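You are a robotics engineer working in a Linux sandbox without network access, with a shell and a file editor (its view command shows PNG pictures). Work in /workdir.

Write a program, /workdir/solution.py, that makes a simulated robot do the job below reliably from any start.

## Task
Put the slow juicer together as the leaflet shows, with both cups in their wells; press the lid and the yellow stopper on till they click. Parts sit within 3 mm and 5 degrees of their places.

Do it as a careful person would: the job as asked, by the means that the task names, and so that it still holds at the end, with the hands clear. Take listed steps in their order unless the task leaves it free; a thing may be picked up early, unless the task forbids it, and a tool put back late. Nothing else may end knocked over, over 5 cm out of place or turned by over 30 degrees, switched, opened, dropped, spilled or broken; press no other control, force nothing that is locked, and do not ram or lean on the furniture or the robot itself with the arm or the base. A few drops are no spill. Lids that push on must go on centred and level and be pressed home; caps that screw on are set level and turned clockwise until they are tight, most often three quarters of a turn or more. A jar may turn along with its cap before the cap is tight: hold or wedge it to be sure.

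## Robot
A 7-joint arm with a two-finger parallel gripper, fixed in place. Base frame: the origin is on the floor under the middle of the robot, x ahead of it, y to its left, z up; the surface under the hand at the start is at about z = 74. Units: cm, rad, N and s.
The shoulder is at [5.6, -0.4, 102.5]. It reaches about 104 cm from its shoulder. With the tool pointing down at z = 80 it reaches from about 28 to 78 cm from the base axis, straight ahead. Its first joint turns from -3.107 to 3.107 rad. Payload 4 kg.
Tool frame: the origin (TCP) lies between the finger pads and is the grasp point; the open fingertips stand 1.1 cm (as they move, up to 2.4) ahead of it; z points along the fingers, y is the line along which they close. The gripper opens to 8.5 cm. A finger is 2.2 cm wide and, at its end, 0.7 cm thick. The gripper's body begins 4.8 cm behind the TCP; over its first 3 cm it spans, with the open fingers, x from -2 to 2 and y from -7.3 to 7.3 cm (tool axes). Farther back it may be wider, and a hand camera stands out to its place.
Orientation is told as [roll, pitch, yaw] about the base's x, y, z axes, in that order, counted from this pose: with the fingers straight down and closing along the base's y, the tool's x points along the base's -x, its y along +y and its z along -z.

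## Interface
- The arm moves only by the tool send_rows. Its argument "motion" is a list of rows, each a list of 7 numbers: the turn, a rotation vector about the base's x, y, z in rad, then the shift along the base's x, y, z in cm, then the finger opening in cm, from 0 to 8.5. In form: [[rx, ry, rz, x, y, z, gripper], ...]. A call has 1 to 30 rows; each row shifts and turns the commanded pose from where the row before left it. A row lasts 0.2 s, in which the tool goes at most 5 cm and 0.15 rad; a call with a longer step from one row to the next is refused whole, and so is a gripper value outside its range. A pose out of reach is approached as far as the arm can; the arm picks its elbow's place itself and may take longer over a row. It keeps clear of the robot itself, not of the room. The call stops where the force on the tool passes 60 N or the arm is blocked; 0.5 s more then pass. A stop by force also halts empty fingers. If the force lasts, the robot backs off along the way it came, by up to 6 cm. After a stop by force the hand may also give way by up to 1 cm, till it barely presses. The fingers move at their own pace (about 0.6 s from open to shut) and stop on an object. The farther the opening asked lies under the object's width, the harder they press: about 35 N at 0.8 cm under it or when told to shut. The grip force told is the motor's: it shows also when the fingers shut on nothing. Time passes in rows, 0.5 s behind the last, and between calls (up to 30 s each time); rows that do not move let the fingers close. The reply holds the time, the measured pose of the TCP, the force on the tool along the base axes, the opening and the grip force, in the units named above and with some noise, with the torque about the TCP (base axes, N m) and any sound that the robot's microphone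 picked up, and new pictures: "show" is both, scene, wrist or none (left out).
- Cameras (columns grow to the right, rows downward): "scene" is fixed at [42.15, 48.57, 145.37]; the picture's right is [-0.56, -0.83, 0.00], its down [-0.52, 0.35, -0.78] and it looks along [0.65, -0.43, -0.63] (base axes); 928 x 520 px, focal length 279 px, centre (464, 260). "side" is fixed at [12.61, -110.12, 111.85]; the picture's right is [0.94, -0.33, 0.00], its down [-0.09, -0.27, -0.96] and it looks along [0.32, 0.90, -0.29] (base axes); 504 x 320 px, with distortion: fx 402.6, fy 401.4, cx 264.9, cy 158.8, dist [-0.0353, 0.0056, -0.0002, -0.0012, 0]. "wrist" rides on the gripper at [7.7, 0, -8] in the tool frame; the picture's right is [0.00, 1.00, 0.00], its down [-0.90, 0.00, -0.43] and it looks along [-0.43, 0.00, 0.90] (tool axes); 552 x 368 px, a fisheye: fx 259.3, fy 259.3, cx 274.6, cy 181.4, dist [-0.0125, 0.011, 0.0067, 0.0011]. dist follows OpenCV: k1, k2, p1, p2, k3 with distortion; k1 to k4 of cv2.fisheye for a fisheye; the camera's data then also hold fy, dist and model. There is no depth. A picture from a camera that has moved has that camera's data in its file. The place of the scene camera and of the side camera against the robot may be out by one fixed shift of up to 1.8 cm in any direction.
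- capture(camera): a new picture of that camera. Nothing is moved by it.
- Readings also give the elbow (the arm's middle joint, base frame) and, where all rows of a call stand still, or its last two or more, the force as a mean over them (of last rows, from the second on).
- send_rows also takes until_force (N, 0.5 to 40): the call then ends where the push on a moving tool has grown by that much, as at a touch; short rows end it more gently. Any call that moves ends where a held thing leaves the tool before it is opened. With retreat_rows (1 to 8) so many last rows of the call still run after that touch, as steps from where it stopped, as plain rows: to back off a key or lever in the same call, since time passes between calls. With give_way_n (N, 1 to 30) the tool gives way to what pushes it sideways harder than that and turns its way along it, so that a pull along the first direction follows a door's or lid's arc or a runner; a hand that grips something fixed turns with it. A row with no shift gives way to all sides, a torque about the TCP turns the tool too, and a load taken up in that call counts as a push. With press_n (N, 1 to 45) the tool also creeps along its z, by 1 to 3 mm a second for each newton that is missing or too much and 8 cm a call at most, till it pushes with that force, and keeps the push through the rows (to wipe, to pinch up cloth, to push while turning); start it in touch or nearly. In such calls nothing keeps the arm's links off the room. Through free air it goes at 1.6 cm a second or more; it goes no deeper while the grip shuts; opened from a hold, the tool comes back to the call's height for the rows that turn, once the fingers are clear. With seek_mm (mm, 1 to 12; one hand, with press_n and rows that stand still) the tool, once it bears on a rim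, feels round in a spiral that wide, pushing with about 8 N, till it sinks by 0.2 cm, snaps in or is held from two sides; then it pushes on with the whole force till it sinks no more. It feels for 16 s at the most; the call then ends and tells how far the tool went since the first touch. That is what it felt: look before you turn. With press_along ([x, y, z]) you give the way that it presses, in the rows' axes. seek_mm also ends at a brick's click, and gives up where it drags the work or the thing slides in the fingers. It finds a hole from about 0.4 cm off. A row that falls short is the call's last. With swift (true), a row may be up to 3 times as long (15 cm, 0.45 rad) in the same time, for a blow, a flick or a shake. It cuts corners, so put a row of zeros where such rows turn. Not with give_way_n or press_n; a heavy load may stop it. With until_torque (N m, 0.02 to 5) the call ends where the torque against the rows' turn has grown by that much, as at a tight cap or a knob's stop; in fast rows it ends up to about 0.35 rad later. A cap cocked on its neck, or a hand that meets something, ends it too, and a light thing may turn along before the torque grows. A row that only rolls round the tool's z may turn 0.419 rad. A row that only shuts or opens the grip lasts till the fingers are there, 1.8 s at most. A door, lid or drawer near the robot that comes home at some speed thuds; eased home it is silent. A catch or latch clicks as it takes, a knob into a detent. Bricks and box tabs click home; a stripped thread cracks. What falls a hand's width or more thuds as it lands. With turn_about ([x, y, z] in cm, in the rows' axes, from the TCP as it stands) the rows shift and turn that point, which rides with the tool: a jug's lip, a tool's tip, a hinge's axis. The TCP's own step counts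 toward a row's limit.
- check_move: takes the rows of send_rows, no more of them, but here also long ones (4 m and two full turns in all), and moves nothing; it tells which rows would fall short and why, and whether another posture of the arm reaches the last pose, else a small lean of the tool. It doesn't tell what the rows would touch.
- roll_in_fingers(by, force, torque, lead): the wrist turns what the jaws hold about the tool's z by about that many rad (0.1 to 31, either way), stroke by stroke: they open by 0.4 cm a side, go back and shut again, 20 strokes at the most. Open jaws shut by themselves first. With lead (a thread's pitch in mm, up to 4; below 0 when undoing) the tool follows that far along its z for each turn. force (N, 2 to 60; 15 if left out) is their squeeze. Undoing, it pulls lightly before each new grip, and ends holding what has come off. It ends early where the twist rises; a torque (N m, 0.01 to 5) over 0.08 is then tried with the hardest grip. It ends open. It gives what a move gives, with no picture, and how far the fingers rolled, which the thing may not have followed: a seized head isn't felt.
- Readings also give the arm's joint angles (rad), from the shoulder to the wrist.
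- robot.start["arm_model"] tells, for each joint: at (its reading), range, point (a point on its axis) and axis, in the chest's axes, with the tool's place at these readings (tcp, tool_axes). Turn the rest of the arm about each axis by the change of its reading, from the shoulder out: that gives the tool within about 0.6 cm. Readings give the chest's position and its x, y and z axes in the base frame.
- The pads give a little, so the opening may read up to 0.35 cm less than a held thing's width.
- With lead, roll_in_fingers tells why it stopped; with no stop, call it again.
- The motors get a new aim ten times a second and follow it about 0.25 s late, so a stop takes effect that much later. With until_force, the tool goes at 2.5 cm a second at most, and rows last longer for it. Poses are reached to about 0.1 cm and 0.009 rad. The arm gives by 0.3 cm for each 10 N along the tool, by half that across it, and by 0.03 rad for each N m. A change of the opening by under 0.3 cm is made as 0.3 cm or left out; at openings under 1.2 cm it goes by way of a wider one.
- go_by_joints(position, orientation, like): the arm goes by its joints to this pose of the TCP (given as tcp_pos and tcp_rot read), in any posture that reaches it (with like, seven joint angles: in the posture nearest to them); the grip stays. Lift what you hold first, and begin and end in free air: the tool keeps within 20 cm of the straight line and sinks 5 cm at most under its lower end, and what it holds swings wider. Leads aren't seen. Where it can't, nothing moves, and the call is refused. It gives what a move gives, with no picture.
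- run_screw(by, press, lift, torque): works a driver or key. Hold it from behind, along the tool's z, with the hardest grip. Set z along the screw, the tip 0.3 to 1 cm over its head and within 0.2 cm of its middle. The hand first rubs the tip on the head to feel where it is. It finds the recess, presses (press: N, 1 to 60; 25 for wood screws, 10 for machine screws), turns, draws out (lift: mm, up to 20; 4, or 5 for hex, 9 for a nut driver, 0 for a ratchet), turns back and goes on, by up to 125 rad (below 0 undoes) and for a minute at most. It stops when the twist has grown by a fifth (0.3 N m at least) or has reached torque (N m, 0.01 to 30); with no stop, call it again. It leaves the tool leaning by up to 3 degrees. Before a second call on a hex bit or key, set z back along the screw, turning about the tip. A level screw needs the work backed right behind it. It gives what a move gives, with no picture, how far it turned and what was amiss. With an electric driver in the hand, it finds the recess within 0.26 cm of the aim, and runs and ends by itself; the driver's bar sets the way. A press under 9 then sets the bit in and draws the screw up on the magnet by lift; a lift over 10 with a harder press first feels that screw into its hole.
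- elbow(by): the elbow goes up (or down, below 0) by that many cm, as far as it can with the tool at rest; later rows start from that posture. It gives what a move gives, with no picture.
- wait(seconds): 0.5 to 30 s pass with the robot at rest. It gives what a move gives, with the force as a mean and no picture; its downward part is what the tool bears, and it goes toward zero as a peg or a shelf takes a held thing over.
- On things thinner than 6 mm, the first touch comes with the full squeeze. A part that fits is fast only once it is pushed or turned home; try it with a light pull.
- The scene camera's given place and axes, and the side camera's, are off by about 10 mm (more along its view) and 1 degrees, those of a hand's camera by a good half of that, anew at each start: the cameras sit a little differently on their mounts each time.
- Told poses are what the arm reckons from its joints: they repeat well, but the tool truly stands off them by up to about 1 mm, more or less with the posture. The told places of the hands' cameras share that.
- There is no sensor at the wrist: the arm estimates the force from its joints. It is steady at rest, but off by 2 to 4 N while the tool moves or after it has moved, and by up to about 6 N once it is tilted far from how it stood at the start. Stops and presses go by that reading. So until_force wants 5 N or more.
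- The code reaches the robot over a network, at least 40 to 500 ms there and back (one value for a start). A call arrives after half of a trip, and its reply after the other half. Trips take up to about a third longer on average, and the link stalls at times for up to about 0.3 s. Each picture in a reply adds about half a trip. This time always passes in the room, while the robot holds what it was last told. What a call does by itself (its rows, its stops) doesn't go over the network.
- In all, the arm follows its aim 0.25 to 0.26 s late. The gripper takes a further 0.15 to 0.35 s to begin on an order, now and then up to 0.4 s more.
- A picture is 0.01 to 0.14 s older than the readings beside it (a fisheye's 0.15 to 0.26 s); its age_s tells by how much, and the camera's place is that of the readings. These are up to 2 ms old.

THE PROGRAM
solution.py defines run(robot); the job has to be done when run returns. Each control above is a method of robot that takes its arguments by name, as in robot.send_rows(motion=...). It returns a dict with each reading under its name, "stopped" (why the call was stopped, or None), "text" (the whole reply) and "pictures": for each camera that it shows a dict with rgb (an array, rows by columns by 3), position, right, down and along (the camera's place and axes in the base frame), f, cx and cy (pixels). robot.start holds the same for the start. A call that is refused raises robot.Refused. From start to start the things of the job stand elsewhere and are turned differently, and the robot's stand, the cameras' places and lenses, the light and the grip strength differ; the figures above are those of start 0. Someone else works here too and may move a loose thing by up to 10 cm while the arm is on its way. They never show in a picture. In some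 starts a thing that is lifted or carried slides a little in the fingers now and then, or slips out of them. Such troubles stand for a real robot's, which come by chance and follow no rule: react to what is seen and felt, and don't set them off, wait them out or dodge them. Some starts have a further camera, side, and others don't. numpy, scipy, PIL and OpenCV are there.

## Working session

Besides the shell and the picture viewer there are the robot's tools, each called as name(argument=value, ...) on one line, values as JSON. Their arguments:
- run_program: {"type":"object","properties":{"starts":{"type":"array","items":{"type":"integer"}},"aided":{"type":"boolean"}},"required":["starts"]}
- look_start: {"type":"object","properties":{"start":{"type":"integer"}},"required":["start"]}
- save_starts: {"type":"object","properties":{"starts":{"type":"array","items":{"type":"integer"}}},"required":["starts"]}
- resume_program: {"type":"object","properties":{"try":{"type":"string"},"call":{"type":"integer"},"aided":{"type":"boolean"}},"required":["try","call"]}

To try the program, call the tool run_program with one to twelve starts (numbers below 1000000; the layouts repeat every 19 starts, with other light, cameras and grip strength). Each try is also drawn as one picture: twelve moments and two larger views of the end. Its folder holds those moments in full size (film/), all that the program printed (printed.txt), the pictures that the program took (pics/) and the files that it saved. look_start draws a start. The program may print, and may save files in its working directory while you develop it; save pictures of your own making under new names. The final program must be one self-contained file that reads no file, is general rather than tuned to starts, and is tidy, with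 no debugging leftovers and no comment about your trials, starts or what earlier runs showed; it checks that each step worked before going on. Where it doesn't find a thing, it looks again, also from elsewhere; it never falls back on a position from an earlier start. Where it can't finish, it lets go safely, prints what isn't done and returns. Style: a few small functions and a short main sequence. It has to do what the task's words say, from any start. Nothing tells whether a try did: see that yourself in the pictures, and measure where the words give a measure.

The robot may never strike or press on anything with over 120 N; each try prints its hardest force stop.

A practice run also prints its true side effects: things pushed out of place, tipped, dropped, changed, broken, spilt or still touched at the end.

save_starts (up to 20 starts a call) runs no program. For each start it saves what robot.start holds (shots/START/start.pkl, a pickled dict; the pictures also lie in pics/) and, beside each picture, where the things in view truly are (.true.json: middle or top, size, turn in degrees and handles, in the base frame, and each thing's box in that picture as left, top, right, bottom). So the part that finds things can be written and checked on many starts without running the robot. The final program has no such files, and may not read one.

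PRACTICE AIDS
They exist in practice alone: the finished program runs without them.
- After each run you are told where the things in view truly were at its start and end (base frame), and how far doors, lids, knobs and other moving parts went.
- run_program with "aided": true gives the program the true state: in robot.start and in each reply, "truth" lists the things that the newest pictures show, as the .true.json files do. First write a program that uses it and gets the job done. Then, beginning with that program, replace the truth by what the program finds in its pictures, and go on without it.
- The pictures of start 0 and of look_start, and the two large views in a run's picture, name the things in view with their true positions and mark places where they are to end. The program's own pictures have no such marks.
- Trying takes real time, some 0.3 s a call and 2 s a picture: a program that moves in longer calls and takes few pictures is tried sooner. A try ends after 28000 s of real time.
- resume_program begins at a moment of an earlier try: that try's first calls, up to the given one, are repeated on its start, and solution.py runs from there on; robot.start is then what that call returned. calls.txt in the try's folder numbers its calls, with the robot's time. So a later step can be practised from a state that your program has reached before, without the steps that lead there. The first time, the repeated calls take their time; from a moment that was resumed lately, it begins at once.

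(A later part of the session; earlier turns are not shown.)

```bash
cd /workdir; cat build.sh; wc -l src/*; cat src/a_base.py src/b_shapes.py
```

```text
#!/bin/sh
cd /workdir; if [ "$1" = final ]; then cat src/[a-x]_*.py > solution.py; else cat src/[a-z]_*.py > solution.py; fi; python -c "import solution"; rm -rf __pycache__
  129 src/a_base.py
   69 src/b_shapes.py
  298 src/c_view.py
  209 src/d_arm.py
  171 src/e_job.py
   63 src/z_dev.py
  939 total
"""Assembles the slow juicer. Lengths are in cm, angles in rad, poses are 4 x 4 matrices."""
import itertools
from dataclasses import dataclass

import cv2
import numpy as np
from numpy.linalg import inv, norm
from scipy.ndimage import maximum_filter
from scipy.optimize import least_squares
from scipy.spatial.transform import Rotation

TABLE = 74.0
TRAY = 0.4
SHOULDER = np.array([6.0, 0.0, 102.5])
UPPER_ARM, FOREARM = 42.1, 31.4
DOWN = np.diag([-1.0, 1.0, -1.0, 1.0])
SURE = 0.2
OVER_PARTS = 84.5
RANDOM = np.random.default_rng(0)


class Trouble(Exception):
    """A step did not work."""


# ---------------------------------------------------------------- geometry

def frame(shift=(0, 0, 0), turn=(0, 0, 0)):
    """Pose (or stack of poses) from a shift and a rotation vector."""
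    shift, turn = np.broadcast_arrays(np.array(shift, float), np.array(turn, float))
    pose = np.zeros(shift.shape[:-1] + (4, 4))
    pose[..., :3, :3] = Rotation.from_rotvec(turn.copy()).as_matrix()
    pose[..., :3, 3] = shift
    pose[..., 3, 3] = 1
    return pose


def spin(angle):
    return frame(turn=np.multiply.outer(angle, (0, 0, 1)))


def raised(pose, height):
    return frame(np.multiply.outer(height, (0, 0, 1))) @ pose


def backed(tool, distance):
    return tool @ frame(np.multiply.outer(distance, (0, 0, -1)))


def carry(pose, points):
    return points @ np.swapaxes(pose[..., :3, :3], -1, -2) + pose[..., None, :3, 3]


def rotvec(pose):
    return Rotation.from_matrix(pose[..., :3, :3]).as_rotvec()


def wrap(angle):
    return (angle + np.pi) % (2 * np.pi) - np.pi


def circle(radius, z, count, x=0.0):
    angle = (np.arange(count) + 0.5) * 2 * np.pi / count
    cos, sin, zero = np.cos(angle), np.sin(angle), np.zeros(count)
    return np.c_[x + radius * cos, radius * sin, z + zero, -sin, cos, zero]


def line(a, b):
    """Edge points from a to b, each with its direction."""
    length = norm(b - a)
    count = int(2 + 1.2 * length)
    share = (np.arange(count)[:, None] + 0.8) / (count + 0.6)
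    return np.c_[a + share * (b - a), np.tile((b - a) / length, (count, 1))]


def corners(box):
    return np.array(list(itertools.product(*np.reshape(box, (3, 2)))), float)


class Shape:
    """A turned profile of (radius, height) points, with boxes and further rings on it."""
    CELL = 0.05

    def __init__(self, profile, boxes=(), rings=()):
        self.profile = np.array(profile, float)
        self.radius, self.height = self.profile.max(0)
        self.boxes = [np.reshape(box, (3, 2)) for box in boxes]
        course = np.diff((self.profile @ (1, 1j))[np.arange(-1, len(profile) + 1) % len(profile)])
        sharp = abs(np.angle(course[1:] / course[:-1])) > 1
        edges = [circle(r, z, int(24 + 5 * r)) for r, z in self.profile[sharp] if r > 0]
        edges += [circle(r, z, int(24 + 5 * r), x) for r, z, x in rings]
        for box in boxes:
            edges += [line(a, b) for a, b in itertools.combinations(corners(box), 2)
                      if np.count_nonzero(a - b) == 1 and norm(a - b) > 0.75]
        self.fixed_edges = np.vstack(edges)
        self.skin = np.vstack([circle(*(a + share * (b - a)), int(2 + (a[0] + b[0]) * norm(b - a) / 4))[:, :3]
                               for a, b in zip(self.profile, np.roll(self.profile, -1, 0)) for share in (0.3, 0.7)])
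        self.hull = np.vstack([self.fixed_edges[::2, :3], self.skin[::2]])
        self.size = max(self.height, norm(self.hull[:, :2], axis=1).max())
        solid = np.zeros((600, 400), np.uint8)
        cv2.fillPoly(solid, [np.round((self.profile + (0, 6)) / self.CELL).astype(np.int32)], 1)
        outside, inside = (cv2.distanceTransform(m, cv2.DIST_L2, 5) for m in (1 - solid, solid))
        self.field = self.CELL * (outside - np.maximum(inside - 1, 0))

    def top(self, pose):
        return carry(pose, self.hull)[:, 2].max()

    def distance(self, points):
        """Signed distance of points, given in the shape's own frame."""
        column = np.minimum(np.hypot(points[..., 0], points[..., 1]) / self.CELL + 0.5, 399)
        row = np.clip((points[..., 2] + 6) / self.CELL + 0.5, 0, 599)
        result = self.field[row.astype(int), column.astype(int)]
        for box in self.boxes:
            result = np.minimum(result, np.maximum(box[:, 0] - points, points - box[:, 1]).max(-1))
        return result

    def edges(self, eye):
        """Sharp edges, and the outlines of the round faces as seen from eye."""
        edges = [self.fixed_edges]
        for (r0, z0), (r1, z1) in zip(self.profile, self.profile[1:]):
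            if z1 - z0 > 0.6 and min(r0, r1) > 0:
                cos = (r0 + (r1 - r0) / (z1 - z0) * (eye[2] - z0)) / (np.hypot(*eye[:2]) + 1e-6)
                for side in (-1, 1) if abs(cos) < 0.95 else ():
                    angle = np.arctan2(eye[1], eye[0]) + side * np.arccos(cos)
                    out = np.array([np.cos(angle), np.sin(angle)])
                    edges.append(line(np.r_[r0 * out, z0], np.r_[r1 * out, z1]))
        return np.vstack(edges)


# ---------------------------------------------------------------- the juicer

@dataclass
class Part:
    shape: Shape
    rim: tuple                # radius and height of the ring that shows best from above
    colour: tuple             # least and most of red over green, green over blue, and brightness
    seat: tuple = (0, 0)      # its place in the motor's frame: x and z
    grip: tuple = (0, 0, 0)   # fingertips' distance from its axis, their height, the lean of its wall
    width: float = 0          # what the fingers close on
    opening: float = 0        # opening to take it and to let go of it
    hover: float = 0          # height over its seat at which it is still clear of the juicer
    turns: int = 0            # in how many ways it fits about its axis; 0 for any
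    clicks: bool = False
    soft: bool = False


CUP = Shape([(0, 0), (2.57, 0.1), (2.89, 8), (2.57, 8), (2.36, 0.4), (0, 0.4)])
POSTS = [(4.65, 5.05, -0.45, 0.45, 0.7, 4.6), (-5.05, -4.65, -0.45, 0.45, 0.7, 4.6),
         (-0.45, 0.45, 4.65, 5.05, 0.7, 4.6), (-0.45, 0.45, -5.05, -4.65, 0.7, 4.6)]
PARTS = {  # in the leaflet's order
    'motor': Part(
        Shape([(0, 0.5), (5.85, 0.5), (6, 1.2), (6, 5.3), (5.3, 10), (0.5, 10), (0.5, 13.7), (0.3, 13.9), (0, 13.9)],
              [(-13.2, 13.2, -6.2, 6.2, 0.49, 0.5), (-0.46, 0.46, 3.54, 4.46, 10, 10.65),
               (-1.07, 1.07, -4.46, -3.54, 10, 10.65)], [(2.95, 1.2, 9.7), (2.95, 1.2, -9.7)]),
        (5.3, 10), (0.2, 0.8, -0.1, 0.1, 0.4, 1.2), turns=1),
    'pulp cup': Part(
        CUP, (2.89, 8), (-0.12, 0.13, -0.05, 0.13, 0, 0.76), (-9.7, 0.8), (0, 5.3, 0), 5.65, 8, 1.8),
    'juice cup': Part(
        CUP, (2.89, 8), (-0.06, 0.09, -0.05, 0.09, 0.85, 2), (9.7, 0.8), (0, 5.3, 0), 5.65, 8, 1.8),
    'bowl': Part(
        Shape([(0, 0), (5.86, 0.1), (5.9, 6), (5.5, 5.9), (5.5, 1.3), (1, 1.3), (1, 2.2), (0.58, 2.2), (0, 0.1)],
              [(5.8, 9.4, -1.25, 1.25, 1.9, 2.6), (-9, -5.8, -1.58, 1.58, 2.7, 3.4)], [(0.6, 3.4, 7.98)]),
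        (5.9, 6), (-0.06, 0.07, -0.04, 0.07, 0.65, 1.3), (0, 10), (5.7, 3.5, 0), 0.5, 3, 5.1, turns=1),
    'stopper': Part(
        Shape([(0, 0), (1.11, 0), (1.12, 1.85), (1.07, 2), (0, 2)]),
        (1.1, 1.95), (-0.05, 0.25, 0.14, 1, 0.6, 2), (7.98, 12.6), (0, 0.5, 0), 2.24, 4, 2, clicks=True, soft=True),
    'seal': Part(
        Shape([(1.04, 0.1), (1.88, 0), (1.89, 1.05), (1.04, 1)]),
        (1.89, 1.05), (0.11, 0.7, 0.09, 0.5, 0.5, 1.4), (0, 11.3), (0, 0.2, 0), 3.75, 4.8, 3.6, soft=True),
    'wiper': Part(
        Shape([(4.65, 4.6), (5.05, 4.6), (5.05, 5.8), (4.65, 5.8)], POSTS, [(4.65, 0.65, 0), (5.38, 0.68, 0)]),
        (5.05, 5.8), (-0.5, -0.12, 0.12, 0.5, 0.5, 1.4), (0, 11.3), (4.85, 4.85, 0), 0.4, 2, 5.2, turns=4),
    'strainer': Part(
        Shape([(2.95, 0), (3.3, 0), (4.3, 5.2), (4.55, 5.2), (4.55, 6.9), (4.05, 6.9), (4.05, 5.2)],
              rings=[(4.05, 5.2, 0)]),
        (4.55, 6.9), (-0.12, 0.09, -0.12, 0.09, 0.45, 0.95), (0, 11.3), (4.3, 5.95, 0), 0.6, 2, 3),
    'auger': Part(
        Shape([(0, 0), (2.63, 0.15), (2.6, 3.8), (2.3, 5.2), (1.55, 6), (1.49, 7.42), (0, 7.42)]),
        (1.49, 7.42), (0.15, 0.35, 0.04, 0.22, 0.45, 0.9), (0, 11.3), (0, 6, 0), 3.15, 5, 4.2),
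    'lid': Part(
        Shape([(6, 0), (6.36, 0), (6.4, 1.3), (5.8, 1.35), (5.8, 4.7), (2.2, 4.7), (2.2, 7.8), (1.68, 7.8),
               (1.68, 4.3), (5.5, 4.3)]),
        (5.8, 4.7), (-0.05, 0.1, -0.07, 0.07, 0.65, 1.3), (0, 15.1), (0, 5.1, 0), 4.35, 6.5, 2.5, clicks=True),
    'hopper': Part(
        Shape([(2.25, 0), (2.67, 0), (2.67, 1.75), (4.39, 3.6), (4.08, 3.6), (2.25, 1.8), (1.68, 1.77), (2.25, 1.4)],
              rings=[(2.25, 1.8, 0), (4.08, 3.6, 0)]),
        (4.39, 3.6), (-0.06, 0.1, -0.04, 0.1, 0, 0.8), (0, 21.5), (3.05, 2.35, 0.77), 0.4, 2, 2.6),
    'pusher': Part(
        Shape([(0, 0), (1.58, 0.2), (1.58, 4.4), (2.1, 4.4), (2.1, 4.8), (1.3, 5.2), (1.29, 7.95), (0, 8.2)]),
        (2.1, 4.8), (-0.05, 0.13, -0.03, 0.14, 0.85, 2), (0, 18.9), (0, 5.7, 0), 2.6, 4.5, 5.2),
}


def seat(name):
    x, z = PARTS[name].seat
    return frame((x, 0, z))
```

```bash
cd /workdir; cat src/c_view.py
```

```text
def finger_lead(opening):
    """How far the fingertips stand ahead of the TCP."""
    return np.sqrt(5.715 ** 2 - (opening / 2 - 0.55) ** 2) - 3.27


def finger_boxes(opening):
    """Corner points of the parts of both fingers in the tool frame."""
    y, z = opening / 2, finger_lead(opening)
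    boxes = [corners(box) for box in ((-1.1, 1.1, y, y + 0.75, z - 1.2, z),
                                      (-1.1, 1.1, y, y + 1.4, z - 3.8, z - 1.2),
                                      (-1.4, 1.4, y - 0.2, y + 2.4, z - 7, z - 3.8),
                                      (-1.4, 1.4, y, 5.3 + y / 2, -7, z - 5.2))]
    return boxes + [box * (1, -1, 1) for box in boxes]


# ---------------------------------------------------------------- seeing

class View:
    """A picture of the wrist camera. mount corrects the camera's told place."""

    def __init__(self, picture, tool, opening, mount, held):
        self.picture, self.tool, self.mount = picture, tool, mount
        self.load = {name: tool @ place for name, place in held.items()}
        self.told = np.eye(4)
        self.told[:3] = np.transpose([picture[k] for k in ('right', 'down', 'along', 'position')])
        self.rgb = cv2.GaussianBlur(np.sqrt(picture['rgb'].astype(np.float32) / 255 + 0.02), (0, 0), 0.8)
        gx, gy = (cv2.Sobel(self.rgb, -1, 1 - k, k) / 8 for k in (0, 1))
        self.slopes = gx, gy
        self.brightness = np.median(self.rgb[:220, 80:-80], (0, 1)).mean()
        xx, yy, xy = (cv2.GaussianBlur((a * b).sum(2), (0, 0), 0.7) for a, b in ((gx, gx), (gy, gy), (gx, gy)))
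        self.grain = np.percentile((xx + yy)[:220, 80:-80], 30)
        self.direction = (xx - yy + 2j * xy) / (xx + yy + 1e-4 + 6 * self.grain)
        free = np.zeros(xx.shape, np.uint8)
        cv2.circle(free, (int(picture['cx']), int(picture['cy'])), 280, 1, -1)
        for box in finger_boxes(opening):
            pixels = self.project(carry(inv(self.camera()) @ tool, box))
            cv2.fillConvexPoly(free, cv2.convexHull(np.int32(np.c_[pixels.real, pixels.imag])), 0)
        self.free = cv2.erode(free, np.ones((7, 7), np.uint8), borderValue=0) > 0
        self.direction *= self.free

    def camera(self):
        return self.told @ self.mount

    def project(self, points):
        """Pixels, as column + i row, of points in the camera's frame."""
        across = points[..., 0] + 1j * points[..., 1]
        radius = abs(across) + 1e-9
        angle = np.arctan2(radius, points[..., 2])
        bent = angle * np.polyval([*self.picture['dist'][::-1], 1], angle ** 2)
        return self.picture['cx'] + 1j * self.picture['cy'] + across * (self.picture['f'] * bent / radius)

    def pixels(self, pose, points):
        return self.project(carry(inv(self.camera()) @ pose, points))

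    def normals(self, pose, edges):
        step = self.pixels(pose, edges[:, :3] + 0.01 * edges[:, 3:]) - self.pixels(pose, edges[:, :3])
        return 1j * step / (abs(step) + 1e-12)

    @staticmethod
    def at(image, pixels):
        return image[np.clip(pixels.imag + 0.5, 0, image.shape[0] - 1).astype(int),
                     np.clip(pixels.real + 0.5, 0, image.shape[1] - 1).astype(int)]

    def sees(self, pose, points, things):
        """Which points are in the picture and hidden by neither the fingers nor things."""
        seen = self.at(self.free, self.pixels(pose, points))
        start = carry(pose, points[seen])
        ray = self.camera()[:3, 3] - start
        length = norm(ray, axis=1, keepdims=True)
        steps = np.arange(0.3, 22, 0.2)
        path = start[:, None] + (ray / length)[:, None] * np.minimum(steps, length)[..., None]
        clear = np.ones(len(start), bool)
        for name, other in {**self.load, **things}.items():
            if len(start) and norm(path[:, ::10] - other[:3, 3], axis=-1).min() < 16:
                clear &= (PARTS[name].shape.distance(carry(inv(other), path)) > np.where(steps < 2, -0.04, 0)).all(1)
        seen[seen] = clear
        return seen

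    def edges(self, group, pose, things):
        """The visible edges of a group of parts (name: place in the group), in the group's frame."""
        edges = []
        for name, place in group.items():
            own = PARTS[name].shape.edges((inv(pose @ place) @ self.camera())[:3, 3])
            edges.append(np.c_[carry(place, own[:, :3]), own[:, 3:] @ place[:3, :3].T])
        edges = np.vstack(edges)
        return edges[self.sees(pose, edges[:, :3], {**things, **{name: pose @ place for name, place in group.items()}})]

    def nearest_edges(self, pixels, normals, reach):
        """Distance along each normal to the picture's best edge, and that edge's weight."""
        offsets = np.arange(-reach, reach + 0.1, 0.25)
        where = pixels[:, None] + offsets * normals[:, None]
        gx, gy = (cv2.remap(g, np.float32(where.real), np.float32(where.imag), cv2.INTER_LINEAR) for g in self.slopes)
        slope = norm(gx * normals.real[:, None, None] + gy * normals.imag[:, None, None], axis=-1)
        slope = cv2.GaussianBlur(slope, (9, 1), 1.6, borderType=cv2.BORDER_REPLICATE)
        peak = (slope[:, 1:-1] > slope[:, :-2]) & (slope[:, 1:-1] >= slope[:, 2:])
        best = (slope[:, 1:-1] * peak / (1 + (offsets[1:-1] / 2) ** 2)).argmax(1) + 1
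        before, top, after = (slope[np.arange(len(best)), best + k] for k in (-1, 0, 1))
        offset = offsets[best] + np.clip(0.125 * (before - after) / (before - 2 * top + after - 1e-9), -0.2, 0.2)
        return offset, peak.any(1) * top ** 2 / (top ** 2 + 2e-4 + 12 * self.grain)


def agreement(views, edges, pose, poses):
    """How well the pictures show these edges (-1 to 1) for each of the poses near pose."""
    total = 0
    for view, seen in zip(views, edges):
        found = view.at(view.direction, view.pixels(poses, seen[:, :3]))
        total = total + (found * view.normals(pose, seen).conj() ** 2).real.sum(-1)
    return total / (sum(map(len, edges)) + 8)


def alone(name):
    return {name: np.eye(4)}


def match(views, group, pose, things):
    return agreement(views, [view.edges(group, pose, things) for view in views], pose, pose)


def fitness(views, group, pose, things):
    """The share of the visible edges that the pictures show just where they should be."""
    hits = []
    for view in views:
        edges = view.edges(group, pose, things)
        if len(edges):
            pixels, normals = view.pixels(pose, edges[:, :3]), view.normals(pose, edges)
            offset, weight = view.nearest_edges(pixels, normals, 2.5)
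            along = (view.at(view.direction, pixels + offset * normals) * normals.conj() ** 2).real
            hits += list(weight * np.maximum(along, 0) * np.exp(-offset ** 2))
    return sum(hits) / (len(hits) + 8)


def moved(pose, pivot, change):
    return pivot @ frame(change[..., :3], change[..., 3:]) @ inv(pivot) @ pose


def search(views, group, pose, things, spread, pivot=None):
    """The best pose near pose; spread tells how far it may be off along and about the pivot's axes."""
    pivot = pose if pivot is None else pivot
    edges = [view.edges(group, pose, things) for view in views]
    trials = np.zeros((1, 6))
    for scale, count in ((1, 700), (0.3, 25), (0.1, 15)):
        trials = np.vstack([trials, np.repeat(trials, count, 0) + scale * RANDOM.normal(size=(count * len(trials), 6))])
        trials *= np.greater(spread, 0)
        worth = agreement(views, edges, pose, moved(pose, pivot, trials * spread)) - 0.005 * (trials ** 2).sum(1)
        trials = trials[np.argsort(-worth)[:15]]
    return moved(pose, pivot, trials[0] * spread)


def refine(views, group, pose, things, spread, pivot=None, mount_spread=(0,) * 6, reaches=(2.5, 2, 1.5, 1.5)):
    """Fits the pose, and if asked the camera's mount, to the edges in the pictures."""
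    pivot = pose if pivot is None else pivot
    spread, mount = np.r_[spread, mount_spread], views[0].mount
    free, first_mount = np.flatnonzero(spread), mount.copy()
    edges = [view.edges(group, pose, things) for view in views]
    sights = [(view, seen, view.normals(pose, seen)) for view, seen in zip(views, edges) if len(seen)]

    def apply(values):
        change = np.zeros(12)
        change[free] = values * spread[free]
        mount[:] = first_mount @ frame(change[6:9], change[9:])
        return moved(pose, pivot, change[:6])

    def along_normals(values):
        now = apply(values)
        return np.concatenate([(view.pixels(now, seen[:, :3]) / normals).real for view, seen, normals in sights])

    values = np.zeros(len(free))
    for reach in reaches if sights else ():
        now, base = apply(values), along_normals(values)
        offset, weight = np.hstack([view.nearest_edges(view.pixels(now, seen[:, :3]), normals, reach)
                                    for view, seen, normals in sights])
        slope = np.transpose([(along_normals(values + step) - base) / 0.01 for step in 0.01 * np.eye(len(free))])
        step = np.zeros(len(free))
        for _ in range(4):
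            weighted = slope.T * weight / (1 + ((offset - slope @ step) / (0.3 * reach)) ** 2)
            step = np.linalg.solve(weighted @ slope + np.eye(len(free)), weighted @ offset - values)
        values = values + step
    return apply(values)


def fit(views, group, pose, things, spread, pivot=None):
    pose = refine(views, group, search(views, group, pose, things, spread, pivot), things, spread, pivot)
    return pose, fitness(views, group, pose, things)


def colour_error(views, name, pose, things):
    """How far the colour of what stands at pose lies outside that of the part."""
    part = PARTS[name]
    rgb = np.vstack([view.at(view.rgb, view.pixels(pose, part.shape.skin[view.sees(pose, part.shape.skin, {**things, name: pose})]))
                     / view.brightness for view in views])
    if not len(rgb):
        return 0
    light = rgb.mean(1, keepdims=True)
    colour = np.median(np.c_[-np.diff(rgb) / light, light], 0)
    return abs(colour - np.clip(colour, part.colour[::2], part.colour[1::2])) @ (3, 3, 1.5)


def rim_places(views, name, level, centre, radius):
    """Places on the table around centre where the pictures show a ring like the part's rim, best first."""
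    step = np.mean([view.camera()[2, 3] - level for view in views]) / 100
    offsets = np.arange(-radius, radius, step)
    grid = np.dstack([*np.meshgrid(centre[0] + offsets, centre[1] + offsets), np.full((len(offsets),) * 2, level)])
    away = norm((grid - SHOULDER)[..., :2], axis=-1)
    within = (away > 22) & (away < 98)
    ring = np.float32(grid[within][:, None] + circle(*PARTS[name].rim, 14)[:, :3])
    total, count = 0, 8
    for view in views:
        pixels = view.pixels(np.eye(4), ring)
        course = np.roll(pixels, 1, 1) - np.roll(pixels, -1, 1)
        total = total - (view.at(view.direction, pixels) * course.conj() / course).real.sum(1)
        count = count + view.at(view.free, pixels).sum(1)
    score = np.zeros(within.shape)
    score[within] = total / count
    peaks = (score == maximum_filter(score, 5)) & (score > 0.15)
    return grid[peaks][np.argsort(-score[peaks])]


def best_turn(views, name, pose, things):
    """Turns a part that is not round about its axis to suit the pictures."""
    turns = PARTS[name].turns
    if not turns:
        return pose
    options = pose @ spin(np.arange(0, 2 * np.pi / turns, 0.06))
    return max(options, key=lambda option: agreement(views, [PARTS[name].shape.fixed_edges] * len(views), option, option))


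def locate(views, name, pose, things, spread):
    """Fits a standing part near pose; gives its pose and how sure that is."""
    spread = (spread, spread, 0.15, 0, 0, 0.08 * bool(PARTS[name].turns))
    pose, sure = fit(views, alone(name), pose, things, spread)
    return pose, sure - colour_error(views, name, pose, things)


def overlap(name, pose, things):
    return any(PARTS[other].shape.radius + PARTS[name].shape.radius - 1 > norm((pose - at)[:2, 3])
               for other, at in things.items() if other != name)


def find(views, names, things, centre=(45, 0), radius=70):
    """Finds the named parts standing on the table, apart from each other and from the known things."""
    options = []
    for name in names:
        poses = [pose for pose in frame(rim_places(views, name, TABLE + TRAY / 2, centre, radius)[:40])
                 if not overlap(name, pose, things)]
        poses.sort(key=lambda pose: colour_error(views, name, pose, {}) - match(views, alone(name), pose, {}))
        options += [(name, *locate(views, name, best_turn(views, name, pose, things), things, 0.3)) for pose in poses[:3]]
    found = {}
    for name, pose, sure in sorted(options, key=lambda option: -option[2]):
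        if sure > SURE and name not in found and not overlap(name, pose, found):
            found[name] = pose
    return found




def calibrate(views, motor):
    """Corrects the camera's mount, so that all pictures agree on the motor; gives the motor's pose."""
    mount, points = views[0].mount, PARTS['motor'].shape.fixed_edges[::4, :3]
    good = [view for view in views if view.at(view.free, view.pixels(motor, points)).mean() > 0.7]
    seen = [view.pixels(fit([view], alone('motor'), motor, {}, (1, 1, 0.7, 0, 0, 0.03))[0], points) for view in good]

    def misses(values):
        mount[:] = frame(values[:3], values[3:6])
        pose = motor @ frame(values[6:9], (0, 0, values[9]))
        miss = np.concatenate([view.pixels(pose, points) - pixels for view, pixels in zip(good, seen)])
        return np.r_[miss.real, miss.imag, values[:6] * (1, 1, 1, 50, 50, 50)]

    values = least_squares(misses, np.zeros(10), loss='cauchy', x_scale='jac').x
    mount[:] = frame(values[:3], values[3:6])
    motor = motor @ frame(values[6:9], (0, 0, values[9]))
    for _ in range(2):
        motor = refine(views, alone('motor'), motor, {}, (0.5, 0.5, 0.3, 0, 0, 0.02), mount_spread=[0.5] * 3 + [0.01] * 3)
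    return motor


def in_hand(view, name, held, width):
    """Where a part now sits in the fingers. It may have slid, or turned about the line along which they close."""
    part, turn = PARTS[name], frame(turn=rotvec(held))
    squeeze = min(width / part.width, 1) if part.soft else 1
    group = {name: turn.T @ np.diag([1.17 - 0.17 * squeeze, squeeze, 1, 1]) @ turn}
    pads, pose = backed(view.tool, 0.7 - finger_lead(width)), view.tool @ held
    best, sure = fit([view], group, pose, {}, (0.1, 0.08, 0.1, 0.015, 0.015, 0.015), pads)
    for angle in (0, 0, *np.arange(-1.2, 1.3, 0.15)):
        option, worth = fit([view], group, moved(pose, pads, np.r_[0, 0, 0, 0, angle, 0]), {}, (0.6, 0.2, 0.6, 0.05, 0.1, 0.06), pads)
        change = inv(pads) @ option @ inv(pose) @ pads
        worth -= 0.05 + 0.03 * norm(change[:3, 3]) + 0.08 * norm(rotvec(change))
        if worth > sure:
            best, sure = option, worth
    return inv(view.tool) @ best


def find_juicer(views, built, centre):
    """The motor's pose, and how sure that is, when it has been moved from centre with the parts built into it."""
    top = next(name for name in ('lid', 'bowl', 'motor') if name in built)
    places = rim_places(views, top, TABLE + PARTS[top].seat[1], centre, 14)[:4]
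    poses = [best_turn(views, 'motor', frame((x, y, TABLE)), {}) for x, y, _ in places]
    return max((fit(views, built, pose, {}, (0.4, 0.4, 0.1, 0, 0, 0.06)) for pose in poses),
               key=lambda option: option[1], default=(None, 0))
```

```bash
cd /workdir; cat src/d_arm.py
```

```text
# ---------------------------------------------------------------- moving

def hand(opening):
    """Points all over the fingers, the gripper's body, the cameras and the wrist, in the tool frame."""
    boxes = finger_boxes(opening) + [corners(box) for box in (
        (-2, 2, -4.3, 4.3, -8, -4.8), (-3.8, 3.8, -4.3, 4.3, -15, -8), (3, 9.7, -2.2, 2.2, -11, -6),
        (3, 7.5, -4.5, 4.5, -19, -13), (-4.6, 4.6, -4.6, 4.6, -25, -15), (-5, 5, -5, 5, -36, -25))]
    shares = np.array(list(itertools.product(np.linspace(0, 1, 4), repeat=3)))
    return np.vstack([box[0] + shares * (box[-1] - box[0]) for box in boxes])


def azimuth(pose):
    return np.arctan2(pose[..., 1, 3] - SHOULDER[1], pose[..., 0, 3] - SHOULDER[0])


def posture(tool):
    """With the elbow up: the wrist's distance from the shoulder, its bend and its twist, and the elbow's height."""
    reach = backed(tool, 31)[..., :3, 3] - SHOULDER
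    length = norm(reach, axis=-1, keepdims=True)
    up = (0, 0, 1) - reach * reach[..., 2:] / length ** 2
    cos = np.clip((length ** 2 + FOREARM ** 2 - UPPER_ARM ** 2) / (2 * length * FOREARM), -1, 1)
    forearm = cos * reach / length - np.sqrt(1 - cos ** 2) * up / norm(up, axis=-1, keepdims=True)
    x, y, z = np.einsum('...i,...ij->j...', forearm, tool[..., :3, :3])
    return length[..., 0], np.arccos(z), np.arctan2(y, x), (SHOULDER + reach - FOREARM * forearm)[..., 2]


def eased(tools):
    """Leans the hand outward about the TCP wherever the arm could not reach otherwise."""
    for _ in range(40):
        length, bend, *_ = posture(tools)
        lean = 0.02 * ((length > 72) | (bend > 1.93))
        pivot = frame(tools[..., :3, 3]) @ spin(azimuth(tools))
        tools = pivot @ frame(turn=np.multiply.outer(lean, (0, -1, 0))) @ inv(pivot) @ tools
    return tools


def arc(start, goal):
    """Poses from start to goal that swing about the base and never wind up the wrist."""
    ends = []
    for tool in (start, goal):
        twist = posture(tool)[2]
        swivel = twist + wrap(np.arctan2(-tool[0, 1], tool[1, 1]) - azimuth(tool) - np.pi - twist)
        tilt = rotvec(spin(-swivel - azimuth(tool) - np.pi) @ tool @ DOWN)
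        ends.append([azimuth(tool), norm((tool[:3, 3] - SHOULDER)[:2]), tool[2, 3], swivel, *tilt])
    angle, radius, height, swivel, *tilt = np.abs(np.subtract(*ends))
    count = 2 + int(max(norm((ends[0][1] * angle, radius)) / 3, (angle + swivel + norm(tilt)) / 0.13))
    return np.array([frame((*SHOULDER[:2], height), (0, 0, angle)) @ frame((radius, 0, 0), (0, 0, np.pi + swivel))
                     @ frame(turn=tilt) @ DOWN for angle, radius, height, swivel, *tilt in np.linspace(*ends, count)])


def viewpoint(point, distance, swivel, tilt):
    """A tool pose from which the camera looks at point."""
    at = frame(point)
    return eased(at @ spin(azimuth(at) + np.pi + swivel) @ frame(turn=(0, tilt, 0)) @ DOWN
                 @ frame((0.225 * distance - 7.7, 0, 8 - 0.974 * distance)))


class Arm:
    """The robot, with what it holds and the things that it has to keep clear of."""

    def __init__(self, robot, things):
        self.robot, self.things = robot, things
        self.mount, self.opening, self.held = np.eye(4), 8.5, {}
        self.read(robot.start)
        self.aim = self.pose

    def read(self, reply):
        self.reply, self.width = reply, reply['gripper_width']
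        self.pose = frame(reply['tcp_pos'], Rotation.from_euler('xyz', reply['tcp_rot']).as_rotvec()) @ DOWN

    def swing_to(self, tool):
        self.read(self.robot.go_by_joints(position=tool[:3, 3].tolist(), like=[-0.2, 0, 0, 1.7, 0, 0.9, 0],
                                          orientation=Rotation.from_matrix((tool @ DOWN)[:3, :3]).as_euler('xyz').tolist()))
        self.aim = self.pose

    def go(self, *poses, step=4.0, **options):
        """Moves through the poses; tells whether nothing stopped it."""
        rows = []
        for pose in poses:
            change = np.r_[rotvec(pose @ inv(self.aim)), (pose - self.aim)[:3, 3]]
            count = 1 + int(max(norm(change[:3]) / 0.145, norm(change[3:]) / step))
            rows += count * [[*map(float, change / count), self.opening]]
            self.aim = pose
        for first in range(0, len(rows), 30):
            self.read(self.robot.send_rows(motion=rows[first:first + 30], **options))
            if self.reply['stopped'] or 'short' in self.reply['text']:
                self.aim = self.pose
                return False
        return True

    def settle(self, goal):
        """Goes to a pose in free air, and takes out what the arm misses it by."""
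        for _ in range(3):
            self.aim = self.pose
            self.go(goal, step=1.5)
            if norm((self.pose - goal)[:3, 3]) < 0.07:
                break

    def grip(self, opening):
        self.opening = float(opening)
        self.go(self.aim)

    def feel_in(self):
        """Feels round for the hole that the held part has just missed."""
        self.read(self.robot.send_rows(motion=[[0] * 6 + [self.opening]] * 3, press_n=8, seek_mm=4, press_along=[0, 0, -1]))
        self.aim = self.pose

    def shortfall(self, tools):
        """By how much the hand and its load would have to rise to pass over everything."""
        points = carry(tools, np.vstack([hand(self.opening)] + [carry(place, PARTS[name].shape.hull)
                                                                for name, place in self.held.items()]))
        roof = OVER_PARTS
        for name, pose in self.things.items():
            shape = PARTS[name].shape
            beside = norm(points[..., :2] - pose[:2, 3], axis=-1) - shape.radius - 4
            roof = np.maximum(roof, shape.top(pose) + 1.7 - 1.5 * np.maximum(beside, 0))
        return np.maximum((roof - points[..., 2]).max(-1), 0)

    def above(self, tool):
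        return raised(tool, self.shortfall(tool))

    def standoff(self, tool):
        """The nearest pose straight back from tool at which the hand is over everything."""
        options = backed(tool, np.arange(4, 30))
        return options[self.shortfall(options).argmin()]

    def travel(self, goal):
        """Rises, swings over everything and comes down at goal."""
        path = arc(self.aim, goal)
        height = path[:, 2, 3] + self.shortfall(path)
        height = np.minimum(np.maximum.accumulate(height), np.maximum.accumulate(height[::-1])[::-1])
        path = eased(raised(path, height - path[:, 2, 3]))
        if not self.go(path[0], *path, path[-1], eased(goal)):
            raise Trouble(f'the arm was stopped on its way: {self.reply["stopped"]}')
        if self.reply['elbow'][2] < posture(self.pose)[3] - 5:
            self.read(self.robot.elbow(by=30))

    def look(self):
        return View(self.robot.capture(camera='wrist')['pictures']['wrist'], self.pose, self.width, self.mount, self.held)

    def look_from(self, tools):
        views = []
        for tool in tools:
            self.travel(self.above(tool))
            views.append(self.look())
        return views

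    def look_at(self, tool):
        """Two views of what lies between the fingers at the pose tool."""
        near = self.standoff(tool)
        side = 7 * np.sign(near[2, 1] + 0.01 * (SHOULDER - near[:3, 3]) @ near[:3, 1])
        return self.look_from([near @ frame((0, side, -2)), near])


# ---------------------------------------------------------------- choosing a grasp

SPINS = 48


def grasps(name):
    """Tool poses in the part's frame: a row for each way to hold it, a column for each turn about its axis."""
    part = PARTS[name]
    radius, height, lean = part.grip
    ways = [frame((0, side * radius, height + 1.1 * abs(np.sin(pitch))), (-side * lean, 0, 0))
            @ backed(frame(turn=(0, pitch, 0)) @ DOWN, finger_lead(part.width))
            for side in ((1, -1) if radius else (1,)) for pitch in (0, 0.15, -0.15, 0.3, -0.3, 0.45, 0.6)]
    return spin(np.arange(SPINS) * 2 * np.pi / SPINS) @ np.array(ways)[:, None]


def cost(tools, opening, things):
    """How awkward tool poses are for the arm, and how near they bring the hand to the table or to things."""
    total = 3 * (1 + tools[..., 2, 2])
    for pose in (tools, raised(tools, 3)):
        length, bend, twist, _ = posture(pose)
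        shares = np.array([(length - 49.5) / 22.5, (bend - 1.08) / 0.85, twist / 2.6])
        total = total + 0.03 * twist ** 2 + (shares ** 24).sum(0)
    points = hand(opening)
    margin = np.float32(np.minimum(0.6 + 0.2 * (finger_lead(opening) - points[:, 2]), 2.5))
    for back in (0, 3, 8):
        cloud = np.float32(carry(backed(tools, back), points))
        total = total + 5 * np.maximum(0.5 - ((cloud[..., 2] - TABLE - TRAY) / margin).min(-1), 0) ** 2
        for name, pose in things.items():
            shape = PARTS[name].shape
            near = np.nonzero((abs(cloud[..., 0] - pose[0, 3]) < shape.size + 2.5) & (abs(cloud[..., 1] - pose[1, 3]) < shape.size + 2.5)
                              & (cloud[..., 2] < shape.top(pose) + 2.5))
            room = np.ones(total.shape)
            np.minimum.at(room.reshape(-1), np.ravel_multi_index(near[:-1], total.shape),
                          shape.distance(carry(inv(pose), cloud[near])) / margin[near[-1]])
            total = total + 5 * (1 - room) ** 2
    return total


def choose_grasp(name, things):
    """The grasp that suits both taking the part and putting it in its seat."""
    part, options = PARTS[name], grasps(name)
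    others = {other: pose for other, pose in things.items() if other != name}
    taking = cost(things[name] @ options, part.opening, others)
    putting = cost(raised(things['motor'] @ seat(name) @ options, 0.5), part.opening, others)
    putting = np.min([np.roll(putting, k, 1) for k in range(0, SPINS, SPINS // (part.turns or SPINS))], 0)
    return things[name] @ options[np.unravel_index((taking + putting).argmin(), taking.shape)]


def choose_seat(name, held, things):
    """The part's place in the motor's frame, turned as best suits the way it is held."""
    count = PARTS[name].turns or SPINS
    options = seat(name) @ spin(np.arange(count) * 2 * np.pi / count)
    return options[cost(raised(things['motor'] @ options @ inv(held), 0.5), PARTS[name].opening, things).argmin()]
```

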